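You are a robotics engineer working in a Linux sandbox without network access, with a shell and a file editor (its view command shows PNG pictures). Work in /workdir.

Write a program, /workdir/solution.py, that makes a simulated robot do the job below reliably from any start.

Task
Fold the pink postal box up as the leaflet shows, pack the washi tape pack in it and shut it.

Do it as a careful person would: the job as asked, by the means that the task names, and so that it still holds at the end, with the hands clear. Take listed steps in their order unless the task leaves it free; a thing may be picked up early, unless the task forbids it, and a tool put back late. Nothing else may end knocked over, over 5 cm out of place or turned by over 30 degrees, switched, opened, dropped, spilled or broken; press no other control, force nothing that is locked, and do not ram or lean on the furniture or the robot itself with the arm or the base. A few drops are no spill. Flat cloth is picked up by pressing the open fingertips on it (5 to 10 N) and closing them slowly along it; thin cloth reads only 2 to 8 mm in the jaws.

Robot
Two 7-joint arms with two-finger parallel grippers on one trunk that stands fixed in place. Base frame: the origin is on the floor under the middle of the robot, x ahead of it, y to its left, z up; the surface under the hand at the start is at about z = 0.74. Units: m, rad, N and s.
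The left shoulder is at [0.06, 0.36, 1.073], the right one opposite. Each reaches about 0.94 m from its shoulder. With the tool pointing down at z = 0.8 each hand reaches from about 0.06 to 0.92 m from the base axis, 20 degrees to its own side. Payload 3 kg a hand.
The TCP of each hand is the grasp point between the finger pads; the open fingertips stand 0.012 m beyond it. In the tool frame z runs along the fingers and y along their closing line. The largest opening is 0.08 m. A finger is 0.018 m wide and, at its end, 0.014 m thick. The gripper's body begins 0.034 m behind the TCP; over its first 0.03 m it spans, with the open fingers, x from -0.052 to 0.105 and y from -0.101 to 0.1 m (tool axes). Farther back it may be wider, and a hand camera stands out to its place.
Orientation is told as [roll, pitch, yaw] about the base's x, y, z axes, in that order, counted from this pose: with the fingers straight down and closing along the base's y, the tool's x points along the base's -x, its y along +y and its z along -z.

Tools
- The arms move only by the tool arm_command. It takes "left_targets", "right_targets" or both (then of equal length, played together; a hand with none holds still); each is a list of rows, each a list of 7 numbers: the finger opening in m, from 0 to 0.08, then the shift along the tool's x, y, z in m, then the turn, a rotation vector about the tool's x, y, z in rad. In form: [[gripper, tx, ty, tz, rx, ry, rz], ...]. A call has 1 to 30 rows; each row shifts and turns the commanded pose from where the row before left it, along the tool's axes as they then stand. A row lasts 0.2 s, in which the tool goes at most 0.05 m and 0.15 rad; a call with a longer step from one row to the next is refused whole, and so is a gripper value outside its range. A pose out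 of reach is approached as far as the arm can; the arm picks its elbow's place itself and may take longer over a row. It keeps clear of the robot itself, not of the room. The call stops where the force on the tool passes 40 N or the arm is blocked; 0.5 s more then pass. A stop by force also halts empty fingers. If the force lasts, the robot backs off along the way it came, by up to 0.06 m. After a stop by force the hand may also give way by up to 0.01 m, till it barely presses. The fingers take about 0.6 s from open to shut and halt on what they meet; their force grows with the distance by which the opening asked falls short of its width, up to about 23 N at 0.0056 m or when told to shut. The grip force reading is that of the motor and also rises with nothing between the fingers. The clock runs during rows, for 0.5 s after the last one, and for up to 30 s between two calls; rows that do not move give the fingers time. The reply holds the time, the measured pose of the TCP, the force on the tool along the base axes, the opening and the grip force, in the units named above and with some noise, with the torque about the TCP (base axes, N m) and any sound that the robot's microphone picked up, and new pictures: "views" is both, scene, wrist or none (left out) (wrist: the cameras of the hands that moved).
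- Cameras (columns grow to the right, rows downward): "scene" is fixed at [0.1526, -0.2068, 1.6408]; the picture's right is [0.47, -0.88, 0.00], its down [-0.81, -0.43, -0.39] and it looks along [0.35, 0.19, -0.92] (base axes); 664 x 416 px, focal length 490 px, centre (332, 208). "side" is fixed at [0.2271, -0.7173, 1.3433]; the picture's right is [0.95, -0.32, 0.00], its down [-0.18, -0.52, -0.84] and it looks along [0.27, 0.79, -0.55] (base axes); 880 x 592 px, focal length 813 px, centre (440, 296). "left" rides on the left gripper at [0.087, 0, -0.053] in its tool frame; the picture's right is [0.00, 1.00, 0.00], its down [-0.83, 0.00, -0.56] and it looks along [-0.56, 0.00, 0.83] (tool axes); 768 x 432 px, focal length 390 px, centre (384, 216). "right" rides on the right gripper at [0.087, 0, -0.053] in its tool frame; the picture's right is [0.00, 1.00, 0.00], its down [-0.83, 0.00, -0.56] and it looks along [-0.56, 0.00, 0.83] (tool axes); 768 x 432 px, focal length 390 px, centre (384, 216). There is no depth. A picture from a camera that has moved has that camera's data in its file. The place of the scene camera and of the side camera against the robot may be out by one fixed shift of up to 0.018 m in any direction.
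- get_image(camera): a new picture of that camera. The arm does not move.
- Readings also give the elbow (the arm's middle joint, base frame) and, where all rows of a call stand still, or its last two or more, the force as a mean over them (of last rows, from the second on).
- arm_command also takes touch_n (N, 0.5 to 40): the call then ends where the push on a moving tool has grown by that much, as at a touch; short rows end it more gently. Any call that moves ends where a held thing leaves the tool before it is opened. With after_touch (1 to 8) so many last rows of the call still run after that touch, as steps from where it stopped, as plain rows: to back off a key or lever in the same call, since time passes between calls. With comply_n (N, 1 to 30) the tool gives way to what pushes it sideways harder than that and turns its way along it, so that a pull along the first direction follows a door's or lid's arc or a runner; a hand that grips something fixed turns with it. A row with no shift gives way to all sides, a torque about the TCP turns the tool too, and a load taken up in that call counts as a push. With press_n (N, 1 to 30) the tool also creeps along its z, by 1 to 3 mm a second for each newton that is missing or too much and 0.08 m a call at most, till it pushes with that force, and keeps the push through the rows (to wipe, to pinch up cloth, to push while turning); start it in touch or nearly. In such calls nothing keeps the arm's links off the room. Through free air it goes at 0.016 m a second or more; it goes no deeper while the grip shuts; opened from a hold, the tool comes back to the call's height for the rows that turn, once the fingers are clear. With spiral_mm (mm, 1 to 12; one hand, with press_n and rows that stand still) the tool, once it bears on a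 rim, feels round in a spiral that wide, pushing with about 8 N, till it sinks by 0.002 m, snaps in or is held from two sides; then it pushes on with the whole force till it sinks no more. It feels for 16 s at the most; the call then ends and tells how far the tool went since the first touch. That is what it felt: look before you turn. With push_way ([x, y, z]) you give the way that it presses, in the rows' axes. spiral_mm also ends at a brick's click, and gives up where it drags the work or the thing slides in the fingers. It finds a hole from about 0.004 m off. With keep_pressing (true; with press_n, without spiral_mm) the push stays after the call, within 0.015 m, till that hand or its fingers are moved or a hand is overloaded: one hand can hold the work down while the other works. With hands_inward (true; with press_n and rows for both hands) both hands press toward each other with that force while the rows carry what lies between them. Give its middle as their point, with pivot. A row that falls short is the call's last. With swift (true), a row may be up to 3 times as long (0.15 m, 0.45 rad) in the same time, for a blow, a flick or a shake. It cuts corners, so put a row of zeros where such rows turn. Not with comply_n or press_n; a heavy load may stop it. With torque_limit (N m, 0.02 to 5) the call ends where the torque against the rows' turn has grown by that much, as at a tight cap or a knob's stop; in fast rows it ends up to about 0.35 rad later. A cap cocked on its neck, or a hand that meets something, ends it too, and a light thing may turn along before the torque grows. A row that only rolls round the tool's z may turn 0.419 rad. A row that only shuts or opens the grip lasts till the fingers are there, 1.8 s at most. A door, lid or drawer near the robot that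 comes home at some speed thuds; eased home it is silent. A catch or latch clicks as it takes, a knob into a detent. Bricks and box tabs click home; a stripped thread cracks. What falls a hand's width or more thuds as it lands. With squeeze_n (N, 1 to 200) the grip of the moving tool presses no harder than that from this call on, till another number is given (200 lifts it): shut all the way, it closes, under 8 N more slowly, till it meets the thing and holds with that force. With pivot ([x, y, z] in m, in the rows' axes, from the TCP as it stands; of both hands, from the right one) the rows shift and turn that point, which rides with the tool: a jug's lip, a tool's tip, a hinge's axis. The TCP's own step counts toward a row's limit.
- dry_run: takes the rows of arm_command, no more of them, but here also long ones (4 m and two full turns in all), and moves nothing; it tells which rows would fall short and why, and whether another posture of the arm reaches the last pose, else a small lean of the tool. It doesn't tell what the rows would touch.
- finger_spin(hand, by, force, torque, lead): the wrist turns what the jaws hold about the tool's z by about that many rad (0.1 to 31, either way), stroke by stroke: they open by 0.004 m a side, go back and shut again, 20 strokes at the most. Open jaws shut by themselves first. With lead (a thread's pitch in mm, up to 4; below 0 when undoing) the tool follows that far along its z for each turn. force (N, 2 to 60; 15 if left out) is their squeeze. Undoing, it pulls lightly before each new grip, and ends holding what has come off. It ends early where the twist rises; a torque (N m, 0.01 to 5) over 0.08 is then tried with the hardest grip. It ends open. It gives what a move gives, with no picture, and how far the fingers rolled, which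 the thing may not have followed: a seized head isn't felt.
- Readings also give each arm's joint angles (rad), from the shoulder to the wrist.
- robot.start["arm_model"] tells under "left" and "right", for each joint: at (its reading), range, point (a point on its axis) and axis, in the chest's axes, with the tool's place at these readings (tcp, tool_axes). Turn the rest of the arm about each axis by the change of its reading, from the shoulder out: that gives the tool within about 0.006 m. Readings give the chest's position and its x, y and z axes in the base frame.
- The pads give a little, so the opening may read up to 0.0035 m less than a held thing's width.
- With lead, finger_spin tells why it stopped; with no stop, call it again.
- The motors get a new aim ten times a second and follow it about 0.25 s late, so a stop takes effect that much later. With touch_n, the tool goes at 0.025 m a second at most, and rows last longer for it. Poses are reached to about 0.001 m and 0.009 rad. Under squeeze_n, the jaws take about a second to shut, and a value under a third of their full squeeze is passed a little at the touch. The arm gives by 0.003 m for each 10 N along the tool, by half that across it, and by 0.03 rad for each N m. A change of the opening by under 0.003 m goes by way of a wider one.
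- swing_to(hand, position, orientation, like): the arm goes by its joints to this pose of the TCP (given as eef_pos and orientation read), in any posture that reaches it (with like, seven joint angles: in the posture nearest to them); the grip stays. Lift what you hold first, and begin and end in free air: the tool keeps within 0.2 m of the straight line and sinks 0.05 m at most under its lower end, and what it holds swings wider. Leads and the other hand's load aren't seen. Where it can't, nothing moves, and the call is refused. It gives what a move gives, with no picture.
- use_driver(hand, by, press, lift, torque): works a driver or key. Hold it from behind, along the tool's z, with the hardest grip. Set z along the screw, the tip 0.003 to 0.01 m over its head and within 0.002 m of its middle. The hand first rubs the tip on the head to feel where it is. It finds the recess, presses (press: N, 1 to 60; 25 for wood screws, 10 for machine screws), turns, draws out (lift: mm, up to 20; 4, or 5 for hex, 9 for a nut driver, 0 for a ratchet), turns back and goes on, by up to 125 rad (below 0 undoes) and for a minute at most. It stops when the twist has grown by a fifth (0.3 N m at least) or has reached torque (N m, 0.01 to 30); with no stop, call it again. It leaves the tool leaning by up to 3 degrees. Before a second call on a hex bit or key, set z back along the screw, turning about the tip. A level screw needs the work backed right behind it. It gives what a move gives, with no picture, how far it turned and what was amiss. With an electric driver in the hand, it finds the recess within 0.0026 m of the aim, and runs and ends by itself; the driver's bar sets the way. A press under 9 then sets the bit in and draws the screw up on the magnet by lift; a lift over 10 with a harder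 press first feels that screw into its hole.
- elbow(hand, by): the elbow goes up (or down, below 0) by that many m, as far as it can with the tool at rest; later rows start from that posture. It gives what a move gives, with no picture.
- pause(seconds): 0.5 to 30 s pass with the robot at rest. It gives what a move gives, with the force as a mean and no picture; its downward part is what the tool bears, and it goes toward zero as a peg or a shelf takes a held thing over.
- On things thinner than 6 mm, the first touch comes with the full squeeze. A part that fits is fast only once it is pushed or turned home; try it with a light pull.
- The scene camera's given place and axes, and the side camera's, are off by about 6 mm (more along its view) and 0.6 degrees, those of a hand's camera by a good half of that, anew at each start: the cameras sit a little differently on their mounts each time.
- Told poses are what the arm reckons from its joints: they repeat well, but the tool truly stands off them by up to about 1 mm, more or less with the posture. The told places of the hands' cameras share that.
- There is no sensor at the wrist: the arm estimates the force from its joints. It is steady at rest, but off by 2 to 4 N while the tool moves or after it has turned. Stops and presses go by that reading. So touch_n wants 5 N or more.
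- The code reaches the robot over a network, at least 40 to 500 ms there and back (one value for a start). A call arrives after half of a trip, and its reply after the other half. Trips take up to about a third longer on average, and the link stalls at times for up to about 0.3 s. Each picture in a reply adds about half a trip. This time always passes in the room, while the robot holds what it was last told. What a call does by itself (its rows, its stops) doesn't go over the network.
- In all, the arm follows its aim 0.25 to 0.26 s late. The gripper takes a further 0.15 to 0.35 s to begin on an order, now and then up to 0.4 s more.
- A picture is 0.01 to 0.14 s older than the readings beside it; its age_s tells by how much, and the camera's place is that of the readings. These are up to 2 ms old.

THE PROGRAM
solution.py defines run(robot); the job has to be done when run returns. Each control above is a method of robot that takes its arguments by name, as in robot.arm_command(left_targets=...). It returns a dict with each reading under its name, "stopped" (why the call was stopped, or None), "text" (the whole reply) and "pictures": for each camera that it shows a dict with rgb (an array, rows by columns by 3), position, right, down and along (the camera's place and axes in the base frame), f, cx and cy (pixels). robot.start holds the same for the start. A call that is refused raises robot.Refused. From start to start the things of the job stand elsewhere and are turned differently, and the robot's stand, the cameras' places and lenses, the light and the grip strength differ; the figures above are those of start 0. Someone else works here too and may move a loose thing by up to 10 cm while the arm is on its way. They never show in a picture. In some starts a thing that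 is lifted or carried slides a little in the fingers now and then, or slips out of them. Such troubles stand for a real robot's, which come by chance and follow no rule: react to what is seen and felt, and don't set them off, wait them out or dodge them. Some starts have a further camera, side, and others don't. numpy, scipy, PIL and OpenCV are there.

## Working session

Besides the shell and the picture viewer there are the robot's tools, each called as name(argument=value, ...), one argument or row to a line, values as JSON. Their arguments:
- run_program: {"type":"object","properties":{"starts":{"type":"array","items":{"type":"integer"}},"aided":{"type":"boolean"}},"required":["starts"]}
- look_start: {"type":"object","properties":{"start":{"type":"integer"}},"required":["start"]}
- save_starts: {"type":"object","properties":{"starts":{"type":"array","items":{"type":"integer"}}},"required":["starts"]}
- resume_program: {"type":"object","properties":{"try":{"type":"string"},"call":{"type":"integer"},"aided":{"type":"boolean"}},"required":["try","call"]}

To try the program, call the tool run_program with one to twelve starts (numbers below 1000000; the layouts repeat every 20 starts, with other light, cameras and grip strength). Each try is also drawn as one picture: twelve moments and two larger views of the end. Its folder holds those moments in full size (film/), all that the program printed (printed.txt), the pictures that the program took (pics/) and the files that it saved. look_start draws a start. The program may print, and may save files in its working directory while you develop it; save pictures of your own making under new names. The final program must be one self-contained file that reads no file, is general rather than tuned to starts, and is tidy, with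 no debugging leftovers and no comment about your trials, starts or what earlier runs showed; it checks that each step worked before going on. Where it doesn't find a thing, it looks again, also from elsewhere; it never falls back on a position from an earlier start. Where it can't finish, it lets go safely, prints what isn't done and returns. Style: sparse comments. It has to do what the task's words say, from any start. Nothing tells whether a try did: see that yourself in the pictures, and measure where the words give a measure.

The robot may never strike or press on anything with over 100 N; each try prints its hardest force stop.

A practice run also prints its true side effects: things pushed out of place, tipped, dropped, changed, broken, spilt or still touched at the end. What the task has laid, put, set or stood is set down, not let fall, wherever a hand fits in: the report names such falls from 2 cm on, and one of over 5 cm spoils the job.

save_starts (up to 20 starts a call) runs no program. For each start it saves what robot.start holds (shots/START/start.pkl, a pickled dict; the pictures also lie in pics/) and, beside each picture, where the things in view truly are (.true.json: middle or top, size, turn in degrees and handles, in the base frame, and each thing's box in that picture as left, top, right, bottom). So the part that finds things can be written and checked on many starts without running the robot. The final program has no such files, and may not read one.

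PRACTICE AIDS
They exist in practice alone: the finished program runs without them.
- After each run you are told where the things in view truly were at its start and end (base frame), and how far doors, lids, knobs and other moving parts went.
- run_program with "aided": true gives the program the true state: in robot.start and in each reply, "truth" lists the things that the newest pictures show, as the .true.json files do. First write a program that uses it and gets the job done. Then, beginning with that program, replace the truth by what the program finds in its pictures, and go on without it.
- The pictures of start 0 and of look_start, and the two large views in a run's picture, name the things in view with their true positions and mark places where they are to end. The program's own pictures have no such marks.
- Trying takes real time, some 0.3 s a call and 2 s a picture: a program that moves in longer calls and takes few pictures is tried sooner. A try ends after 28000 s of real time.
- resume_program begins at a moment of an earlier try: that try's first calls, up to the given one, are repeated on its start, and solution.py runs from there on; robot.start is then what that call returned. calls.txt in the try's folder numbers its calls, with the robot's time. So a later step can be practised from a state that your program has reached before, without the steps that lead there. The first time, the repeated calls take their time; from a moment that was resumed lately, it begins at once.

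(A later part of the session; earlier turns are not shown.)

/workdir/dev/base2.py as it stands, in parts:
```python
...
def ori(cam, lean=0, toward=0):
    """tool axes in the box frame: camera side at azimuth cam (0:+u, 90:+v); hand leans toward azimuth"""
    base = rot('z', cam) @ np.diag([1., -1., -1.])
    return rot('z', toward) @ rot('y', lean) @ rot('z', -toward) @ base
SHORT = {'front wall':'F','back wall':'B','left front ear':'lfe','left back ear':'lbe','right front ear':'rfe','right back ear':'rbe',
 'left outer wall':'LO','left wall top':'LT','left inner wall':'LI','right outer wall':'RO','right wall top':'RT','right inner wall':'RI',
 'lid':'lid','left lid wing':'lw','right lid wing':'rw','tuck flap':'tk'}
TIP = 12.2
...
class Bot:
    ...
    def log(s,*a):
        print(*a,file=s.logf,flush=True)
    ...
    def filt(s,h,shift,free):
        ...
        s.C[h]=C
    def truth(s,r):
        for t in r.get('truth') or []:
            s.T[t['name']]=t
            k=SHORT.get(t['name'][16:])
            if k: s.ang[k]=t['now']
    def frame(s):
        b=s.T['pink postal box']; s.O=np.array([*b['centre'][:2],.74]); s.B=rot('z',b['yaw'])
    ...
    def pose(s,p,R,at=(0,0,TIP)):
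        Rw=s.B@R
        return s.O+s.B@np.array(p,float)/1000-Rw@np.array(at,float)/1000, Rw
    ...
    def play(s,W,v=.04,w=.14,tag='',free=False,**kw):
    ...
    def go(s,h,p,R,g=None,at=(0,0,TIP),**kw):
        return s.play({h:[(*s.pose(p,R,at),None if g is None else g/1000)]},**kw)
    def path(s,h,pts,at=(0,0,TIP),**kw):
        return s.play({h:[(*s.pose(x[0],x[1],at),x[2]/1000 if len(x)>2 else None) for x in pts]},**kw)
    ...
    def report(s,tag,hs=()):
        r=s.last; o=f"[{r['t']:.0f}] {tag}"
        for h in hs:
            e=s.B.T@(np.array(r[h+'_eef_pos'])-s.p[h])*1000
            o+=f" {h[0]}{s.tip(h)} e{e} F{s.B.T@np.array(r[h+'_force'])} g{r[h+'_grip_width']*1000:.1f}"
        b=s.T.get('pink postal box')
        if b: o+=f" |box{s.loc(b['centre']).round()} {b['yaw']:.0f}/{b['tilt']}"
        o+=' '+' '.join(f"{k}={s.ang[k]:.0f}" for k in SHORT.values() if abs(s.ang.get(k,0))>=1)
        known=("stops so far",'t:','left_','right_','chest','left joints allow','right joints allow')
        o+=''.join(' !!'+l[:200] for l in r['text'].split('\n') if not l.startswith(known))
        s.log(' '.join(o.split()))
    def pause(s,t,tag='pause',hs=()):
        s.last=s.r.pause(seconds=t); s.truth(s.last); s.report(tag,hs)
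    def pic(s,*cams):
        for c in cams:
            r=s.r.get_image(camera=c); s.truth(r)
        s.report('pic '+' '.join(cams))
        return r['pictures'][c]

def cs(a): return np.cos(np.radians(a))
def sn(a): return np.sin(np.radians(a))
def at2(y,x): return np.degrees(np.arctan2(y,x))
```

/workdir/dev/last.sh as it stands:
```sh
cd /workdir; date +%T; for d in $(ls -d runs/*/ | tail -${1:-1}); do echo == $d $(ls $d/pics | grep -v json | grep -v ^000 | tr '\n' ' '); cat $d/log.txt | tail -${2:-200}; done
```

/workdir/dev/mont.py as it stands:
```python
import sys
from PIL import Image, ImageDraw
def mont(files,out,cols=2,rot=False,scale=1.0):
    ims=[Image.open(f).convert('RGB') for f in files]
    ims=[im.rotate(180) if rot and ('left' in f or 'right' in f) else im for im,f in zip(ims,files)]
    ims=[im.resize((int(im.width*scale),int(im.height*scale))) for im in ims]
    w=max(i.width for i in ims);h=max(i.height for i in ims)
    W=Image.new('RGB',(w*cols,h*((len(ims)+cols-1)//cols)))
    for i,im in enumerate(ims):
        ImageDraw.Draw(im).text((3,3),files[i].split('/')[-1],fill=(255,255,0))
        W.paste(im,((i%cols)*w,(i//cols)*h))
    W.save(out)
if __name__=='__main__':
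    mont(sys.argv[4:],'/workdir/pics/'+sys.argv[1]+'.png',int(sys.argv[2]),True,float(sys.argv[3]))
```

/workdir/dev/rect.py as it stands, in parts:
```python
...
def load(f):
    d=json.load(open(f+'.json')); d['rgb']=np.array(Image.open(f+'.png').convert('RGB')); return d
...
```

run_program(
  starts=[10],
  aided=true,
)

```text
start 10: the program ran to its end; ended at 59 s after 28 calls; force stops 4, the hardest at 40 N; side effects: none; picture: runs/012_start10/film.png
truly, at the start (base frame, m): pink postal box middle [0.424, -0.123, 0.741], turned -102.0 degrees; washi tape pack middle [0.556, 0.122, 0.75], turned -12.0 degrees; pink postal box inside top [0.428, -0.124, 0.742], turned -102.0 degrees; pink postal box right lid wing middle [0.555, -0.254, 0.741], turned to 0.0 degrees (shut 90.0, open 0.0); pink postal box right back ear middle [0.474, -0.248, 0.741], turned to 0.0 degrees (shut 90.0, open 0.0); pink postal box right inner wall middle [0.388, -0.286, 0.741], turned to 0.0 degrees (shut 90.0, open 0.0); pink postal box right wall top middle [0.394, -0.261, 0.741], turned to 0.0 degrees (shut 90.0, open 0.0); pink postal box right outer wall middle [0.399, -0.235, 0.741], turned to 0.0 degrees (shut 90.0, open 0.0); pink postal box lid middle [0.574, -0.156, 0.741], turned to -0.0 degrees (shut 90.0, open 0.0); letter peg middle [0.525, -0.5, 0.767], turned -90.0 degrees; pink postal box back wall middle [0.5, -0.139, 0.741], turned to -0.0 degrees (shut 90.0, open 0.0); letter peg middle [0.47, -0.5, 0.767], turned -90.0 degrees; letter peg middle [0.58, -0.5, 0.767], turned -90.0 degrees; pink postal box tuck flap middle [0.646, -0.171, 0.741], turned to -0.0 degrees (shut 90.0, open 0.0); letter rack middle [0.525, -0.5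, 0.75], turned -90.0 degrees; pink postal box left inner wall middle [0.459, 0.04, 0.741], turned to 0.0 degrees (shut 90.0, open 0.0)
truly, at the end (base frame, m): pink postal box middle [0.443, -0.124, 0.741], turned -102.0 degrees; washi tape pack middle [0.556, 0.122, 0.75], turned -12.0 degrees; pink postal box inside top [0.447, -0.125, 0.742], turned -102.0 degrees; pink postal box front wall middle [0.367, -0.108, 0.741], turned to 1.1 degrees (shut 90.0, open 0.0); pink postal box right front ear middle [0.345, -0.218, 0.742], turned to 1.3 degrees (shut 90.0, open 0.0); pink postal box right outer wall middle [0.419, -0.237, 0.741], turned to 0.7 degrees (shut 90.0, open 0.0); pink postal box right inner wall middle [0.408, -0.288, 0.742], turned to 0.0 degrees (shut 90.0, open 0.0); pink postal box left front ear middle [0.392, 0.0, 0.742], turned to 0.4 degrees (shut 90.0, open 0.0); pink postal box back wall middle [0.519, -0.141, 0.741], turned to -0.0 degrees (shut 90.0, open 0.0); pink postal box right back ear middle [0.494, -0.249, 0.741], turned to 0.5 degrees (shut 90.0, open 0.0); pink postal box left outer wall middle [0.467, -0.012, 0.741], turned to 0.2 degrees (shut 90.0, open 0.0); pink postal box left wall top middle [0.472, 0.014, 0.741], turned to -0.1 degrees (shut 90.0, open 0.0); pink postal box left back ear middle [0.54, -0.031, 0.741], turned to 0.4 degrees (shut 90.0, open 0.0); pink postal box left inner wall middle [0.478, 0.039, 0.741], turned to -0.1 degrees (shut 90.0, open 0.0); pink postal box lid middle [0.593, -0.157, 0.741], turned to 0.0 degrees (shut 90.0, open 0.0); pink postal box right lid wing middle [0.575, -0.255, 0.741], turned to 0.3 degrees (shut 90.0, open 0.0)
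truly, parts that move: pink postal box right lid wing turns from 90 (shut) to 0 (open) degrees: 0 at the start, 0 to 0.4 on the way, 0.3 at the end; pink postal box right back ear turns from 90 (shut) to 0 (open) degrees: 0 at the start, 0 to 0.5 on the way, 0.5 at the end; pink postal box right inner wall turns from 90 (shut) to 0 (open) degrees: 0 at the start, 0 to 0 on the way, 0 at the end; pink postal box right wall top turns from 90 (shut) to 0 (open) degrees: 0 at the start, 0 to 0 on the way, 0 at the end; pink postal box right outer wall turns from 90 (shut) to 0 (open) degrees: 0 at the start, 0 to 0.7 on the way, 0.7 at the end; pink postal box lid turns from 90 (shut) to 0 (open) degrees: -0 at the start, -0.2 to 0.1 on the way, 0 at the end; pink postal box back wall turns from 90 (shut) to 0 (open) degrees: -0 at the start, -0 to 0.1 on the way, -0 at the end; pink postal box tuck flap turns from 90 (shut) to 0 (open) degrees: -0 at the start, -0 to -0 on the way, -0 at the end
```

```bash
cd /workdir; sh dev/last.sh
```

```text
00:33:43
== runs/012_start10/ 010_side.png 016_side.png 025_side.png 031_side.png 032_right.png 036_side.png
[4] above r[ 39.9 -65.4 149.5] e[-0.3 -0.1 -0.1] F[1.6 0.2 0.8] g80.0 |box[0. 0. 1.] -102/0
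[8] 10 rows w grip r[ 39.2 -64.8 70.5] e[-0.5 0.2 0.3] F[ 0.1 -0.2 0. ] g69.9 |box[0. 0. 1.] -102/0
[10] 10 rows r[ 40.1 -64.9 30.2] e[0. 0.1 0.1] F[-0.9 -0.6 1. ] g69.9 |box[0. 0. 1.] -102/0
[12] low r[ 39.7 -63.2 6. ] e[-0.2 0.2 0.3] F[-0.2 -1.2 1.9] g80.0 |box[0. 0. 1.] -102/0
[17] press r[ 39.3 -62.8 0.2] e[-0.7 0.5 4.1] F[ 3.8 -4.6 14.3] g79.2 |box[0. 0. 1.] -102/0
[18] close r[ 38.6 -62.5 0. ] e[-1.3 0.8 3.8] F[ 0.1 -4.4 12.7] g73.0 |box[-1. 3. 1.] -102/0
[18] pic side |box[-1. 3. 1.] -102/0
[21] a25 phi12 g71.7 r[ 39.3 -60.4 10.9] e[-0.6 0.7 3.7] F[-0.7 -3. 11.3] g73.2 |box[0. 4. 1.] -102/0
[24] a40 phi20 g68.4 r[ 39. -57.6 17.1] e[-1. -0. 3.8] F[ 1.2 -4.2 15.4] g69.0 |box[0. 3. 1.] -102/0
[26] a52 phi27 g64.8 r[ 39. -52.9 20.6] e[-0.9 0.9 3.2] F[-0.7 -3.6 15.7] g61.0 |box[-1. 3. 1.] -102/0
[28] a62 phi32 g61.1 r[ 39.1 -49. 23.4] e[-0.9 1.2 3.2] F[-1.4 -1.8 17.1] g56.4 |box[-0. 2. 1.] -102/0
[28] pic side |box[-0. 2. 1.] -102/0
[30] release r[ 39. -49.3 29.6] e[0. 0. 0.] F[-0.8 -1.6 7.4] g79.0 |box[-0. 10. 1.] -102/0 !!stopped in row 4 (right hand): the force on the tool passed its limit at 40 N (the readings are from after the stop); the commanded pose is now the measured one
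[32] up r[ 40.3 -67.4 45. ] e[ 0.2 -0.4 -0. ] F[-0.2 0.4 2. ] g80.0 |box[-0. 10. 1.] -102/0
[33] low D43 r[ 39.8 -64.3 6.5] e[-0.2 -0.4 -0.3] F[ 1.7 -0. 2.4] g80.0 |box[-0. 10. 1.] -102/0
[38] press r[ 39.4 -63.5 1.8] e[-0.6 -0.1 4.3] F[ 2.6 -4.6 13.1] g79.0 |box[-0. 10. 1.] -102/0
[46] a116.9 phi33 g27.5 r[ 39.2 -33.8 15.1] e[-0.9 -0.9 3.5] F[ 1.5 -5.8 23.7] g24.9 |box[-1. 9. 1.] -102/0
[46] pic side |box[-1. 9. 1.] -102/0
[49] a135 g19.1 r[ 39. -31.1 12.7] e[-1.1 -1.8 3.5] F[ 3.9 -7.1 21.8] g14.6 |box[-2. 8. 1.] -102/0
[50] a145 g14.6 r[ 39.3 -28.4 14.3] e[0. 0. 0.] F[-0.9 -0.1 7.6] g17.3 |box[-1. 11. 1.] -102/0 !!stopped in row 3 (right hand): the force on the tool passed its limit at 40 N (the readings are from after the stop); the commanded pose is now the measured one
[53] a155 g9.4 r[ 39. -25. 10.8] e[-1. 0. 4.3] F[ 0. -7.3 22.8] g5.3 |box[-2. 12. 1.] -102/0
[54] a165 g3.0 r[ 39.6 -22.7 9.7] e[0. 0. 0.] F[ 0.4 -1.5 3.6] g0.0 |box[-2. 12. 1.] -102/0 !!stopped in row 1 (right hand): the force on the tool passed its limit at 40 N (the readings are from after the stop); the commanded pose is now the measured one
[54] pic side right |box[-2. 12. 1.] -103/0 !!stopped in row 1 (right hand): the force on the tool passed its limit at 40 N (the readings are from after the stop); the commanded pose is now the measured one
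[56] open r[ 38.2 -28.6 15.8] e[0. 0. 0.] F[0.2 0.4 9.4] g24.5 |box[-3. 19. 1.] -102/0 F=1 rfe=1 !!stopped in row 3 (right hand): the force on the tool passed its limit at 40 N (the readings are from after the stop); the commanded pose is now the measured one
[58] up r[ 40.6 -64.5 59.7] e[ 0.3 -0.5 -0.2] F[-1.3 0.2 1.4] g80.0 |box[-3. 19. 1.] -102/0 F=1 rfe=1
[58] pic side |box[-3. 19. 1.] -102/0 F=1 rfe=1
```

```bash
cd /workdir; python3 - <<'E'
from PIL import Image
d='runs/012_start10/pics/'
im=Image.open(d+'010_side.png'); print(im.size)
E
python3 dev/mont.py m 2 1 runs/012_start10/pics/010_side.png runs/012_start10/pics/032_right.png
```

```text
(880, 592)
```

View /workdir/pics/m.png

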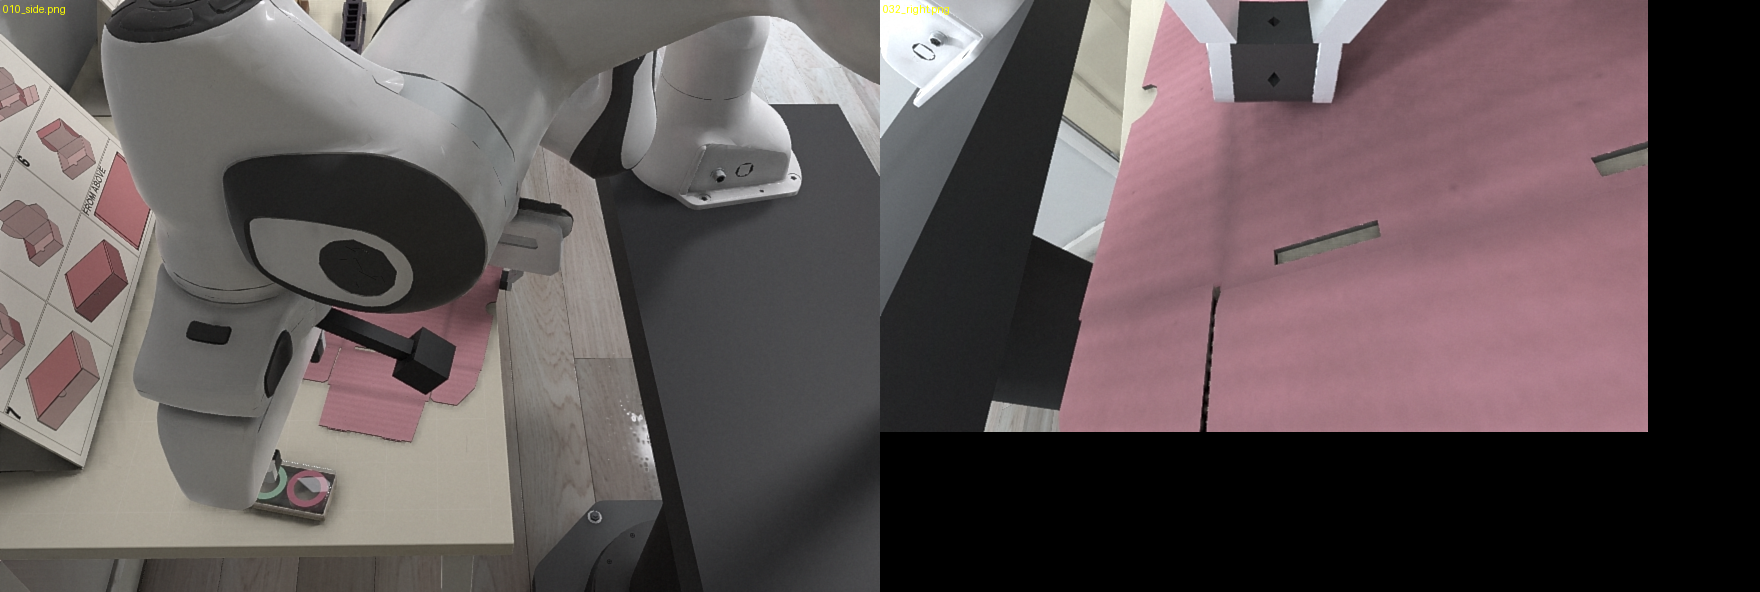

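View /workdir/runs/012_start10/film.png

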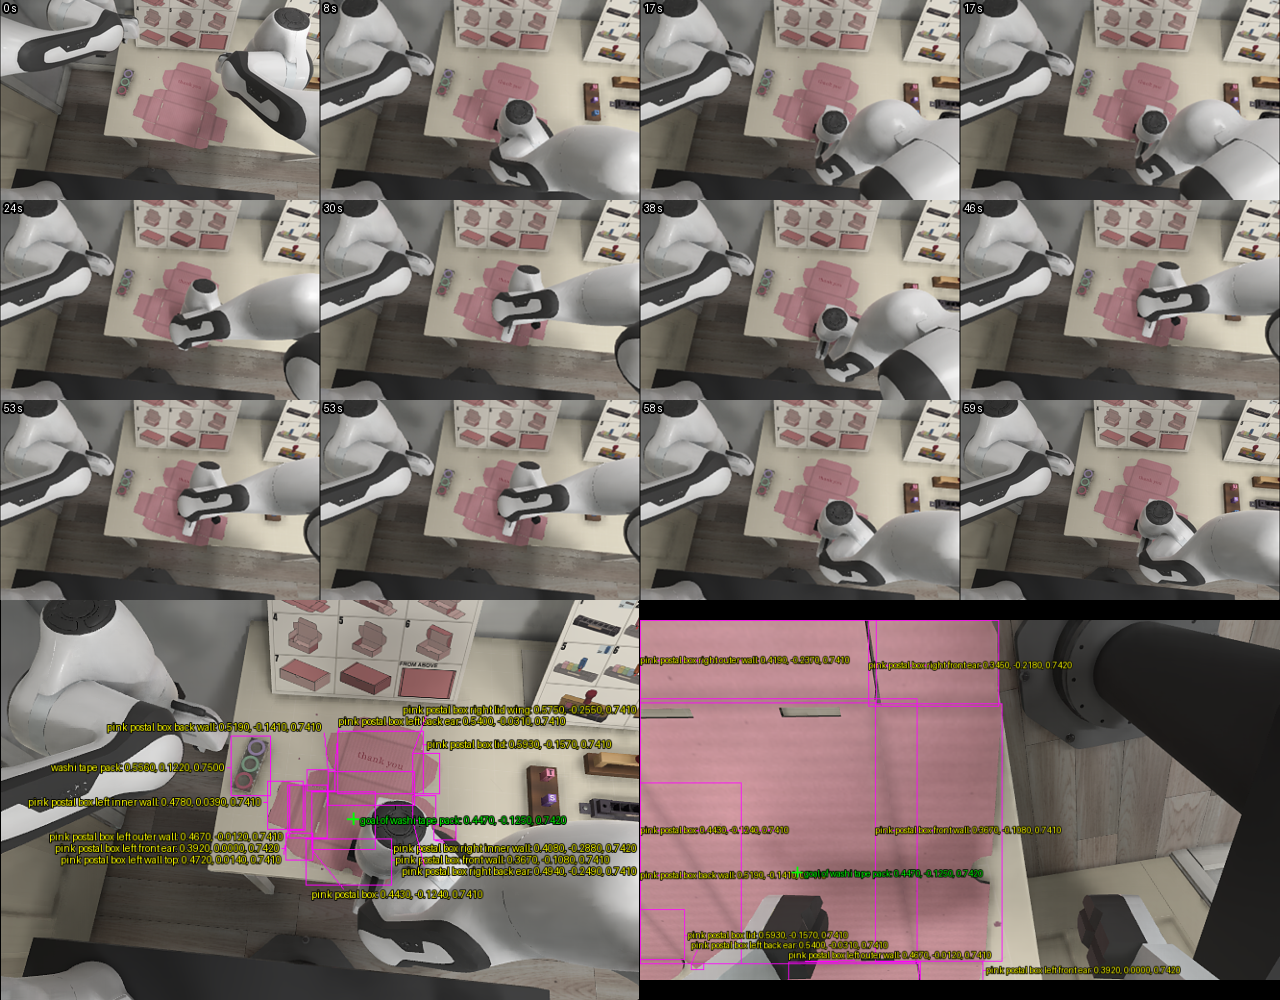

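```bash
cd /workdir; ls runs/012_start10 runs/012_start10/film; head -c 1500 runs/012_start10/calls.txt; python3 - <<'E'
import json,glob
for i in range(20):
    c=json.load(open(f'/workdir/shots/{i}/pics/000_side.json')); print(i,c['position'],round(c['f']),end=' | ')
E
```

```text
runs/012_start10:
calls.txt
film
film.png
log.txt
pics
printed.txt
solution.py

runs/012_start10/film:
00_0s.png
01_8s.png
02_17s.png
03_17s.png
04_24s.png
05_30s.png
06_38s.png
07_46s.png
08_53s.png
09_53s.png
10_58s.png
11_59s.png
1 1.7 s arm_command
2 4.5 s arm_command
3 7.8 s arm_command
4 10.5 s arm_command
5 12.0 s arm_command
6 16.8 s arm_command
7 18.1 s arm_command
8 18.4 s get_image
9 20.9 s arm_command
10 24.1 s arm_command
11 26.1 s arm_command
12 28.5 s arm_command
13 28.8 s get_image
14 30.4 s arm_command
15 31.9 s arm_command
16 33.1 s arm_command
17 37.7 s arm_command
18 46.3 s arm_command
19 46.5 s get_image
20 48.6 s arm_command
21 50.4 s arm_command
22 53.0 s arm_command
23 54.3 s arm_command
24 54.5 s get_image
25 55.0 s get_image
26 56.4 s arm_command
27 58.1 s arm_command
28 58.3 s get_image
0 [0.2271, -0.7173, 1.3433] 813 | 1 [0.7175, -0.658, 1.4262] 710 | 2 [0.6388, -1.0309, 1.4716] 813 | 3 [0.1654, 0.3095, 1.5775] 813 | 4 [0.1026, 0.5256, 1.3276] 782 | 5 [0.3411, 0.4391, 1.5024] 813 | 6 [0.0727, -0.6314, 1.425] 813 | 7 [0.1649, -0.5386, 1.4467] 813 | 8 [0.072, -0.6304, 1.4109] 813 | 9 [0.147, -0.638, 1.384] 793 | 10 [0.4028, 0.5062, 1.4518] 813 | 11 [0.2116, -1.0537, 1.6053] 813 | 12 [0.7057, 0.2686, 1.4996] 788 | 13 [0.0623, -0.5554, 1.4274] 813 | 14 [0.2044, -0.5803, 1.3084] 813 | 15 [0.0506, -0.5604, 1.4949] 813 | 16 [0.1286, -0.7026, 1.3237] 813 | 17 [0.1059, -0.7527, 1.7399] 813 | 18 [0.9621, -0.6528, 1.3364] 708 | 19 [-0.0726, -0.9813, 1.4583] 813 | 
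```

```bash
cd /workdir; python3 - <<'E'
s=open('dev/base2.py').read()
s=s.replace("    def truth(s,r):\n","    def truth(s,r):\n        s.seen=[SHORT.get(t['name'][16:]) for t in r.get('truth') or []]\n")
s=s.replace("""f"{k}={s.ang[k]:.0f}" for""","""f"{k}={s.ang[k]:.0f}{'' if k in s.seen else '?'}" for""")
open('dev/base2.py','w').write(s)
E
cat > dev/e13.py <<'E'
def run(robot):
    b=Bot(robot); b.frame(); h=Rr
    b.path(L,[((-260,-80,200),ori(180,15,180)),((-200,-80,40),ori(180,25,180))],free=True,tag='obs')
    b.go(h,(40,-65,150),ori(0),free=True,tag='above')
    b.pic('left')
    def wp(D,phi,g,z,gc=None):
        return (*b.pose((40,-53.5+D,z),ori(0,phi,90),(0,-(g/2+13),TIP)),(g if gc is None else gc)/1000)
    def stick(D,a0,a):
        h0=47*sn(a0)-1 if a0 else 1.; E=(D+47*cs(a),47*sn(a)-1); l=np.sqrt(E[0]**2+E[1]**2-h0**2)
        return at2(E[1],E[0])-at2(h0,l), l-13
    b.play({h:[wp(43,-1.5,80,7)]},free=True,tag='low')
    b.play({h:[wp(43,-1.5,80,-2.5)]},v=.0005,tag='press')
    b.pic('left')
    D=40
    phi,g=stick(D,0,0)
    b.play({h:[wp(D,-1.5,g,-2.5,g-5)]},tag='close')
    b.pic('left')
    for phi in (0,2,4,6,9,12,15):
        b.play({h:[wp(D,phi,g,-2.5,g-5)]},tag=f'phi{phi}',w=.01)
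        if phi in (4,15): b.pic('left')
E
cat dev/base2.py dev/e13.py > solution.py
```

```text
(no output)
```

run_program(
  starts=[1],
  aided=true,
)

```text
start 1: the program ran to its end; ended at 28 s after 17 calls; force stops 0; side effects: post box is still touched; picture: runs/013_start1/film.png
truly, at the start (base frame, m): pink postal box middle [0.486, -0.123, 0.741], turned -97.0 degrees; washi tape pack middle [0.45, 0.088, 0.751], turned 9.0 degrees; pink postal box inside top [0.49, -0.123, 0.742], turned -97.0 degrees; pink postal box left inner wall middle [0.506, 0.043, 0.741], turned to -0.0 degrees (shut 90.0, open 0.0); pink postal box left wall top middle [0.503, 0.017, 0.741], turned to -0.0 degrees (shut 90.0, open 0.0); pink postal box right inner wall middle [0.466, -0.289, 0.741], turned to 0.0 degrees (shut 90.0, open 0.0); pink postal box left outer wall middle [0.499, -0.009, 0.741], turned to -0.0 degrees (shut 90.0, open 0.0); pink postal box left back ear middle [0.574, -0.021, 0.741], turned to 0.0 degrees (shut 90.0, open 0.0); pink postal box right wall top middle [0.469, -0.263, 0.741], turned to 0.0 degrees (shut 90.0, open 0.0); pink postal box right outer wall middle [0.472, -0.237, 0.741], turned to -0.0 degrees (shut 90.0, open 0.0); pink postal box left front ear middle [0.424, -0.003, 0.741], turned to -0.0 degrees (shut 90.0, open 0.0); pink postal box right back ear middle [0.548, -0.243, 0.741], turned to 0.0 degrees (shut 90.0, open 0.0); letter peg middle [0.47, -0.55, 0.767], turned -90.0 degrees; letter peg middle [0.525, -0.55, 0.767], turned -90.0 degrees; letter peg middle [0.58, -0.55, 0.767], turned -90.0 degrees; pink postal box left lid wing middle [0.653, -0.042, 0.741], turned to 0.0 degrees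 (shut 90.0, open 0.0)
truly, at the end (base frame, m): pink postal box middle [0.49, -0.124, 0.741], turned -96.0 degrees; washi tape pack middle [0.45, 0.088, 0.751], turned 10.0 degrees; pink postal box inside top [0.494, -0.124, 0.742], turned -96.0 degrees; pink postal box front wall middle [0.413, -0.115, 0.742], turned to 1.3 degrees (shut 90.0, open 0.0); pink postal box right front ear middle [0.402, -0.226, 0.741], turned to 0.0 degrees (shut 90.0, open 0.0); pink postal box right outer wall middle [0.477, -0.238, 0.741], turned to 0.2 degrees (shut 90.0, open 0.0); pink postal box left inner wall middle [0.508, 0.043, 0.741], turned to -0.0 degrees (shut 90.0, open 0.0); pink postal box left front ear middle [0.427, -0.004, 0.741], turned to 0.0 degrees (shut 90.0, open 0.0); pink postal box left wall top middle [0.505, 0.017, 0.741], turned to -0.0 degrees (shut 90.0, open 0.0); pink postal box right wall top middle [0.474, -0.264, 0.741], turned to -0.0 degrees (shut 90.0, open 0.0); pink postal box left outer wall middle [0.502, -0.009, 0.741], turned to 0.0 degrees (shut 90.0, open 0.0); pink postal box right inner wall middle [0.471, -0.29, 0.741], turned to -0.0 degrees (shut 90.0, open 0.0); pink postal box back wall middle [0.567, -0.132, 0.741], turned to -0.0 degrees (shut 90.0, open 0.0); pink postal box right back ear middle [0.553, -0.243, 0.741], turned to 0.3 degrees (shut 90.0, open 0.0); pink postal box left back ear middle [0.578, -0.021, 0.741], turned to -0.0 degrees (shut 90.0, open 0.0); pink postal box lid middle [0.643, -0.141, 0.741], turned to 0.0 degrees (shut 90.0, open 0.0)
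truly, parts that move: pink postal box left inner wall turns from 90 (shut) to 0 (open) degrees: -0 at the start, -0 to -0 on the way, -0 at the end; pink postal box left wall top turns from 90 (shut) to 0 (open) degrees: -0 at the start, -0 to -0 on the way, -0 at the end; pink postal box right inner wall turns from 90 (shut) to 0 (open) degrees: 0 at the start, 0 to 0 on the way, -0 at the end; pink postal box left outer wall turns from 90 (shut) to 0 (open) degrees: -0 at the start, -0 to -0 on the way, 0 at the end; pink postal box left back ear turns from 90 (shut) to 0 (open) degrees: 0 at the start, 0 to 0 on the way, -0 at the end; pink postal box right wall top turns from 90 (shut) to 0 (open) degrees: 0 at the start, 0 to 0 on the way, -0 at the end; pink postal box right outer wall turns from 90 (shut) to 0 (open) degrees: -0 at the start, -0 to 0.3 on the way, 0.2 at the end; pink postal box left front ear turns from 90 (shut) to 0 (open) degrees: -0 at the start, -0 to -0 on the way, 0 at the end
```

```bash
cd /workdir; sh dev/last.sh; python3 dev/mont.py m 2 1 $(ls runs/013*/pics/*left.png | tail -4)
```

```text
00:36:23
== runs/013_start1/ 004_left.png 008_left.png 010_left.png 015_left.png 021_left.png
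[4] obs l[-199.8 -80.5 40.2] e[ 0.1 -0.1 0. ] F[2.6 1.3 0.2] g80.1 |box[0. 0. 1.] -97/0
[7] above r[ 40.3 -65.2 149.6] e[ 0.1 0.1 -0.2] F[-1.5 0.3 0.5] g80.1 |box[0. 0. 1.] -97/0
[7] pic left |box[0. 0. 1.] -97/0
[9] low r[ 39.8 -62.6 6.4] e[0.1 0.5 0.4] F[-1.3 -1.3 1.5] g80.1 |box[0. 0. 1.] -97/0
[14] press r[ 39.8 -63.2 1. ] e[-0.2 0.4 4.9] F[ 0.9 -2.2 14.6] g80.1 |box[0. 0. 1.] -97/0
[14] pic left |box[0. 0. 1.] -97/0
[16] close r[ 39.4 -63.4 1. ] e[-0.5 0.1 4.8] F[-0.4 -1.8 15.9] g69.7 |box[-0. 3. 1.] -96/0
[16] pic left |box[-0. 3. 1.] -96/0
[17] phi0 r[ 39.6 -62.9 1.3] e[-0.4 0.5 3.8] F[-1.6 -3.3 12. ] g69.4 |box[1. 3. 1.] -96/0 F=1
[19] phi2 r[ 39.1 -62.6 2.3] e[-0.9 0.6 3.1] F[-0.9 -2.9 13.3] g69.4 |box[1. 4. 1.] -96/0 F=2
[20] phi4 r[ 39.3 -62.4 4.1] e[-0.7 0.8 3.1] F[-1.8 -1.6 9.5] g68.9 |box[1. 4. 1.] -96/0 F=1
[20] pic left |box[1. 4. 1.] -96/0 F=1
[22] phi6 r[ 39.1 -62.1 5.4] e[-0.8 1. 2.7] F[-1.4 -2.8 9. ] g68.6 |box[1. 4. 1.] -96/0 F=1
[24] phi9 r[ 39.3 -61.7 7.9] e[-0.7 0.9 2.6] F[-1.6 -0.7 10.2] g68.6 |box[1. 4. 1.] -96/0 F=1
[26] phi12 r[ 39.2 -61.3 10.4] e[-0.8 0.9 2.6] F[-1.4 -0.1 11.4] g68.6 |box[1. 4. 1.] -96/0 F=1
[28] phi15 r[ 39.3 -60.8 13. ] e[-0.7 0.8 2.6] F[-1.5 -1.1 9.3] g68.6 |box[1. 4. 1.] -96/0 F=1
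[28] pic left |box[1. 4. 1.] -96/0 F=1
```

View /workdir/pics/m.png

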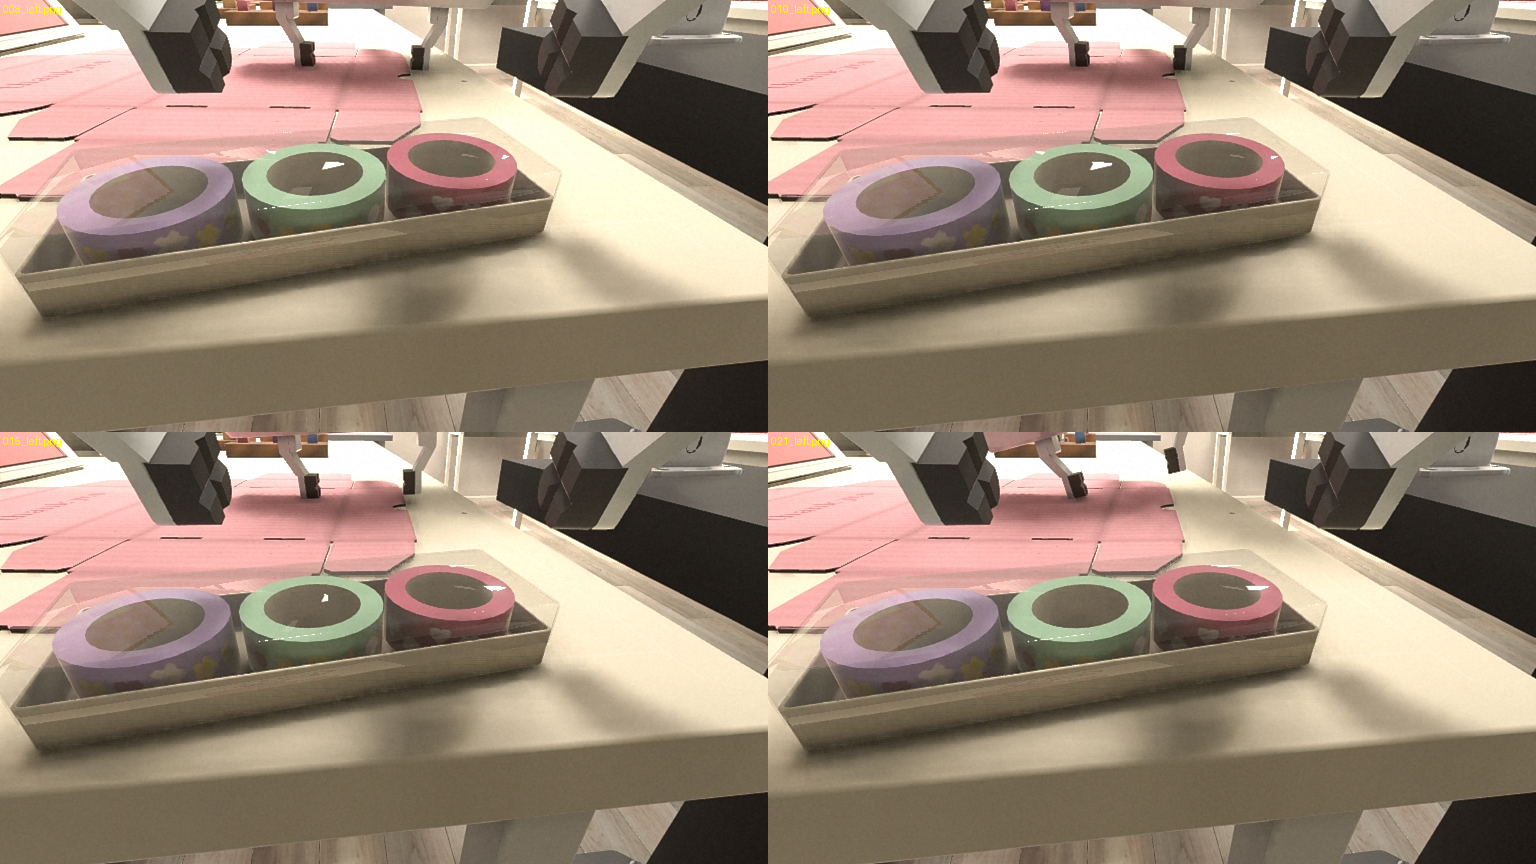

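```bash
cd /workdir; cat > dev/e14.py <<'E'
def run(robot):
    b=Bot(robot); b.frame(); h=Rr
    b.path(L,[((-260,-80,200),ori(180,15,180)),((-130,-70,70),ori(180,30,180))],free=True,tag='obs')
    b.go(h,(40,-65,150),ori(0),g=76,free=True)
    b.pic('left')
    def wp(D,phi,g,z,gc=None,dv=0):
        return (*b.pose((40,-53.5+D+dv,z),ori(0,phi,90),(0,-(g/2+13),TIP)),(g if gc is None else gc)/1000)
    def stick(D,a0,a):
        h0=47*sn(a0)-1 if a0 else 1.; E=(D+47*cs(a),47*sn(a)-1); l=np.sqrt(E[0]**2+E[1]**2-h0**2)
        return at2(E[1],E[0])-at2(h0,l), l-13
    D=42
    for sq,t0 in ((12,-.6),(9,-.6),(16,-.6),(12,-1.)):
        b.frame()
        b.play({h:[wp(D,-1.8,76,30,dv=-3),wp(D,-1.8,76,7,dv=-3)]},free=True,tag='low')
        b.play({h:[wp(D,-1.8,76,2.5,dv=-3),wp(D,-1.8,76,2.5,dv=2)]},v=.0007,tag='push')
        b.play({h:[wp(D,t0,76,-5.5,dv=2)]},v=.0005,tag='press')
        b.log('torque',b.B.T@np.array(b.last[h+'_torque'])*1000)
        b.play({h:[wp(D,t0,76,-5.5,0,dv=2)]},tag='squeeze',squeeze_n=sq)
        pts=[wp(D,*stick(D,0,a),-4.5,0,dv=2.5) for a in (3,8,14,20,26,32)]
        b.play({h:pts},tag='lift')
        if b.ang['F']>15: break
        b.play({h:[wp(D,15,70,20,0)]},tag='failed')
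        b.play({h:[wp(D,0,76,30)]},squeeze_n=200)
    else: return
    b.pic('left')
    pts=[wp(D,*stick(D,0,a),-4.5,0,dv=2.5) for a in (38,44,50,56,62)]
    b.play({h:pts},tag='lift2'); b.pic('left')
    phi,g=stick(D,0,62)
    b.play({h:[wp(D,phi,g,5,0)]},tag='off')
    b.play({h:[wp(D,phi,g,5,80)]},tag='release',squeeze_n=200)
    b.play({h:[wp(D,0,80,45)]},free=True,tag='up')
    b.frame()
    a0=b.ang['F']; D=13+77-47*cs(a0)
    b.play({h:[wp(D,0,80,45),wp(D,0,80,7)]},free=True,tag=f'low D{D:.0f}')
    b.play({h:[wp(D,0,80,-4)]},v=.0005,tag='press')
    D-=1.5
    b.play({h:[wp(D,0,77,-4,0)]},tag='squeeze',squeeze_n=10)
    pts=[]
    for a in np.arange(a0,120,4):
        phi,g=stick(D,a0,a)
        if phi>33: phi=33; g=(D+47*cs(a))*cs(phi)+(47*sn(a)-1)*sn(phi)-13
        pts.append(wp(D,phi,g,-4,0))
        if len(pts)==4:
            b.play({h:pts},tag=f'a{a:.0f} phi{phi:.0f} g{g:.1f}'); pts=[]
    b.pic('left')
    for a in (135,145,155,165):
        g=D*cs(33)-D*sn(33)*np.tan(np.radians(a-123))-13+1
        b.play({h:[wp(D,33,g,-3,g-2)]},v=.001,tag=f'a{a} g{g:.1f}',squeeze_n=200)
    b.pic('left')
    b.play({h:[wp(D,33,g,25,g-2)]},tag='off')
    b.play({h:[wp(D,33,80,25)]},tag='open')
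    b.play({h:[wp(D,0,80,70)]},free=True,tag='up')
    b.pic('left')
E
cat dev/base2.py dev/e14.py > solution.py
```

```text
(no output)
```

run_program(
  starts=[0],
  aided=true,
)

```text
start 0: the program ran to its end; ended at 80 s after 31 calls; force stops 2, the hardest at 40 N; side effects: none; picture: runs/014_start0/film.png
truly, at the start (base frame, m): pink postal box middle [0.399, -0.103, 0.741], turned -75.0 degrees; washi tape pack middle [0.577, 0.136, 0.75], turned 153.0 degrees; pink postal box inside top [0.403, -0.102, 0.742], turned -75.0 degrees; pink postal box left lid wing middle [0.525, 0.034, 0.741], turned to 0.0 degrees (shut 90.0, open 0.0); pink postal box left back ear middle [0.445, 0.024, 0.741], turned to 0.0 degrees (shut 90.0, open 0.0); letter peg middle [0.53, -0.45, 0.767], turned -90.0 degrees; pink postal box left inner wall middle [0.357, 0.059, 0.741], turned to 0.0 degrees (shut 90.0, open 0.0); letter peg middle [0.475, -0.45, 0.767], turned -90.0 degrees; pink postal box left wall top middle [0.364, 0.034, 0.741], turned to 0.0 degrees (shut 90.0, open 0.0); pink postal box left outer wall middle [0.37, 0.009, 0.741], turned to 0.0 degrees (shut 90.0, open 0.0); letter rack middle [0.475, -0.45, 0.75], turned -90.0 degrees; letter peg middle [0.42, -0.45, 0.767], turned -90.0 degrees; pink postal box lid middle [0.548, -0.064, 0.741], turned to -0.0 degrees (shut 90.0, open 0.0); pink postal box tuck flap middle [0.619, -0.046, 0.741], turned to -0.0 degrees (shut 90.0, open 0.0); pink postal box back wall middle [0.474, -0.083, 0.741], turned to -0.0 degrees (shut 90.0, open 0.0); pink postal box right inner wall middle [0.441, -0.264, 0.741], turned to 0.0 degrees (shut 90.0, open 0.0)
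truly, at the end (base frame, m): pink postal box middle [0.389, -0.105, 0.741], turned -76.0 degrees; washi tape pack middle [0.577, 0.136, 0.75], turned 153.0 degrees; pink postal box inside top [0.392, -0.104, 0.742], turned -76.0 degrees; pink postal box front wall middle [0.314, -0.123, 0.741], turned to 0.8 degrees (shut 90.0, open 0.0); pink postal box left front ear middle [0.288, -0.015, 0.741], turned to 0.4 degrees (shut 90.0, open 0.0); pink postal box right front ear middle [0.341, -0.231, 0.741], turned to 0.0 degrees (shut 90.0, open 0.0); pink postal box right outer wall middle [0.416, -0.216, 0.741], turned to 0.3 degrees (shut 90.0, open 0.0); pink postal box left wall top middle [0.355, 0.033, 0.741], turned to 0.0 degrees (shut 90.0, open 0.0); pink postal box left outer wall middle [0.361, 0.007, 0.741], turned to 0.1 degrees (shut 90.0, open 0.0); pink postal box left inner wall middle [0.349, 0.058, 0.741], turned to 0.1 degrees (shut 90.0, open 0.0); pink postal box right wall top middle [0.422, -0.242, 0.741], turned to -0.1 degrees (shut 90.0, open 0.0); pink postal box right inner wall middle [0.428, -0.267, 0.741], turned to -0.1 degrees (shut 90.0, open 0.0); pink postal box back wall middle [0.464, -0.086, 0.741], turned to -0.0 degrees (shut 90.0, open 0.0); pink postal box right back ear middle [0.489, -0.195, 0.741], turned to 0.5 degrees (shut 90.0, open 0.0); pink postal box left back ear middle [0.436, 0.022, 0.741], turned to 0.3 degrees (shut 90.0, open 0.0); pink postal box lid middle [0.538, -0.068, 0.741], turned to 0.0 degrees (shut 90.0, open 0.0)
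truly, parts that move: pink postal box left lid wing turns from 90 (shut) to 0 (open) degrees: 0 at the start, 0 to 0 on the way, 0 at the end; pink postal box left back ear turns from 90 (shut) to 0 (open) degrees: 0 at the start, 0 to 0.3 on the way, 0.3 at the end; pink postal box left inner wall turns from 90 (shut) to 0 (open) degrees: 0 at the start, 0 to 0.1 on the way, 0.1 at the end; pink postal box left wall top turns from 90 (shut) to 0 (open) degrees: 0 at the start, 0 to 0 on the way, 0 at the end; pink postal box left outer wall turns from 90 (shut) to 0 (open) degrees: 0 at the start, 0 to 0.2 on the way, 0.1 at the end; pink postal box lid turns from 90 (shut) to 0 (open) degrees: -0 at the start, -0 to -0 on the way, 0 at the end; pink postal box tuck flap turns from 90 (shut) to 0 (open) degrees: -0 at the start, -0 to -0 on the way, -0 at the end; pink postal box back wall turns from 90 (shut) to 0 (open) degrees: -0 at the start, -0 to -0 on the way, -0 at the end
```

```bash
cd /workdir; sh dev/last.sh
```

```text
00:37:56
== runs/014_start0/ 004_left.png
[4] obs l[-130.8 -70. 68.8] e[ 0.1 -0. -0.2] F[ 1.1 2. -0.8] g80.0 |box[0. 0. 1.] -75/0
[8] pic left |box[0. 0. 1.] -75/0
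[10] low r[ 40.5 -65.4 6.3] e[0.4 0.2 0.5] F[ 3.6 -0.1 -1.3] g76.0 |box[0. 0. 1.] -75/0
[13] push r[ 40.1 -61. 1.6] e[ 0.1 -0.4 0.7] F[ 5. -0.4 1.4] g76.0 |box[-0. 2. 1.] -75/0
[17] press r[ 40. -60.8 1.3] e[-0. -0.4 7.3] F[ 7.7 -6. 19. ] g75.9 |box[-0. 2. 1.] -75/0
torque [608.6 416.7 440. ]
[22] squeeze r[ 40. -60.7 1.3] e[-0. -0.3 7.3] F[ 7.4 -6.1 18.7] g75.7 |box[-0. 2. 1.] -75/0
[24] lift r[ 39.8 -55.7 7.8] e[0. 0. 0.] F[ 3.3 -0.4 -1.2] g57.8 |box[-1. 3. 1.] -75/0 !!stopped in row 6 (right hand): the force on the tool passed its limit at 40 N (the readings are from after the stop); the commanded pose is now the measured one
[27] failed r[ 39.8 -57.6 31.8] e[-0.2 0.4 -0.6] F[ 3.8 -0.2 -2.3] g22.8 |box[-1. 5. 1.] -75/0
[29] low r[ 39.8 -64.6 5.4] e[-0.1 0.5 -0. ] F[ 3.9 -0.3 -2. ] g76.2 |box[0. 0. 1.] -75/0
[33] push r[ 39.4 -62.4 1.6] e[-0.6 -1.8 0.7] F[ 4.2 -2.7 3.4] g76.6 |box[0. 0. 1.] -75/0
[36] press r[ 39.9 -60.5 1.4] e[-0.1 -0.1 7.4] F[ 6.1 -6.6 18.1] g76.4 |box[-0. 2. 1.] -75/0
torque [419.  250.1 560. ]
[42] squeeze r[ 39.8 -60.3 1.4] e[-0.2 0.1 7.4] F[ 6. -6.8 18.6] g76.0 |box[-0. 2. 1.] -75/0
[44] lift r[ 39.5 -53.8 12.3] e[-0.5 2.4 3.6] F[2.8 3.1 0.8] g51.7 |box[0. 0. 1.] -75/0 F=1
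[45] failed r[ 39.5 -58.6 32.1] e[-0.5 -0.7 -0.3] F[ 3.7 -0.5 -2.4] g35.8 |box[-1. -3. 1.] -76/0 F=1
[47] low r[ 39.3 -66.2 5.2] e[-0.5 -0.4 -0.1] F[ 4.4 -1. -2.2] g75.6 |box[0. 0. 1.] -76/0 F=1
[51] push r[ 39.4 -60.7 1.8] e[-0.6 -0.2 0.9] F[ 2.6 -1.3 -0.7] g75.6 |box[0. 2. 1.] -75/0
[54] press r[ 39.5 -60.6 1.3] e[-0.5 -0.2 7.3] F[ 4.3 -2.7 18.7] g75.5 |box[0. 2. 1.] -75/0
torque [531.  228.3 750. ]
[60] squeeze r[ 39.3 -61.2 1.3] e[-0.7 -0.8 7.3] F[ 5.5 -5.9 17.6] g73.3 |box[-0. 2. 1.] -75/0
[63] lift r[ 39.5 -57.7 8.6] e[-0.5 -1.3 -0.2] F[ 2.5 0.4 -1.7] g7.9 |box[-0. -5. 1.] -76/0
[64] failed r[ 39.4 -58.8 33. ] e[-0.6 -0.9 0.6] F[ 3.1 0.1 -2.5] g0.0 |box[-0. -5. 1.] -76/0
[67] low r[ 40.1 -66. 5.6] e[ 0.1 -0.3 0.1] F[ 3.2 -0.2 -2.6] g76.0 |box[0. 0. 1.] -76/0
[70] push r[ 39.9 -63.1 1.6] e[-0. -2.5 0.7] F[ 3. -1.9 5.3] g76.5 |box[-1. 0. 1.] -76/0
[74] press r[ 39.7 -62.4 1.3] e[-0.3 -2. 7.7] F[ 7.2 -5.7 26.5] g75.9 |box[-1. 1. 1.] -76/0
torque [327.2 361.6 680. ]
[75] squeeze r[ 38.3 -60.9 2.2] e[0. 0. 0.] F[ 1.7 -0.7 -0.1] g74.8 |box[-0. 4. 1.] -75/0 F=1 !!stopped in row 1 (right hand): the force on the tool passed its limit at 40 N (the readings are from after the stop); the commanded pose is now the measured one
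[78] lift r[ 41.3 -55. 8.2] e[ 1.3 1.2 -0.5] F[ 3.5 0.7 -1.2] g16.6 |box[ 1. -8. 1.] -76/0
[79] failed r[ 41.5 -57.1 31.8] e[ 1.5 0.7 -0.6] F[ 3.5 0.6 -1.4] g0.0 |box[ 1. -8. 1.] -76/0
```

```bash
cd /workdir; cat >> dev/base2.py <<'E'
def press(b,h,p,R,g=None,n=18,at=(0,0,TIP),tag='press'):
    b.go(h,np.add(p,(0,0,3)),R,g=g,at=at,free=True)
    way=[float(x) for x in b.R[h].T@[0,0,-1]]
    b.play({h:[(b.p[h],b.R[h],None)]*5},press_n=n,push_way=way,keep_pressing=True,tag=tag)
def lift(b,h,dz=30,**kw):
    b.play({h:[(b.p[h]+[0,0,dz/1000],b.R[h],None)]},**kw)
    b.C[h][:3,:3]+=np.eye(3)*.01**2; b.filt(h,np.zeros(3),True)
E
cat > dev/e15.py <<'E'
def run(robot):
    b=Bot(robot); b.frame()
    H,F=Rr,L
    RH=ori(-90,38,90); RF=ori(-90); at=(-8.7,0,TIP)
    b.go(F,(-300,-50,200),RF,free=True,g=0)
    b.go(H,(10,25,100),RH,g=80,at=at,free=True)
    press(b,H,(10,25,2),RH,at=at)
    b.go(F,(-200,-116,100),RF,at=at,free=True)
    U=-25
    b.go(F,(U,-116,60),RF,at=at,free=True)
    b.pic('left')
    def arc(a,r): return (U,-53.5-r*cs(a),r*sn(a))
    b.go(F,(U,-104,2.5),RF,at=at,v=.01,free=True,tag='low')
    b.go(F,(U,-104,-1),RF,at=at,v=.0005,tag='rest')
    for v in (-100,-98,-96,-94,-92,-90):
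        b.go(F,(U,v,-1),RF,at=at,v=.0005); b.report(f'v{v}',[F,H])
    b.go(F,(U,-104,3),RF,at=at,v=.003,free=True)
    b.frame()
    b.go(F,(U,-104,2.5),RF,at=at,v=.01,free=True,tag='low')
    b.path(F,[((U,-103,-1),RF),((U,-97.5,-1),RF)],at=at,v=.0005,tag='in')
    for top in (15,30,45):
        b.path(F,[(arc(a,44),RF) for a in np.arange(top-10,top+1,5)],at=at,tag=f'top{top}',v=.003)
    b.go(F,(U,-110,32),RF,at=at,v=.01,tag='back')
    def Ra(a): return ori(-90,np.interp(a,[10,40,100,170],[18,30,30,10]),-90)
    b.go(F,(U,-110,5),Ra(0),at=at,v=.01)
    b.path(F,[(arc(a,r),Ra(a)) for a,r in ((7,45),(15,42),(30,41),(45,39),(60,37),(75,37),(90,37))],at=at,v=.005,tag='a90')
    b.pause(10,hs=[F])
    b.path(F,[(arc(a,37),Ra(a)) for a in np.arange(90,29,-5)],at=at,tag=f'back')
    for top in (110,130,150,165):
        b.path(F,[(arc(a,37),Ra(a)) for a in np.arange(30,top+1,5)],at=at,tag=f'top{top}')
        if top==150: b.pic('side','left')
        b.pause(1,hs=[F,H])
        b.path(F,[(arc(a,37),Ra(a)) for a in np.arange(top,29,-5)],at=at,tag=f'back')
    b.pause(30)
    b.pic('side','left')
E
cat dev/base2.py dev/e15.py > solution.py
```

```text
(no output)
```

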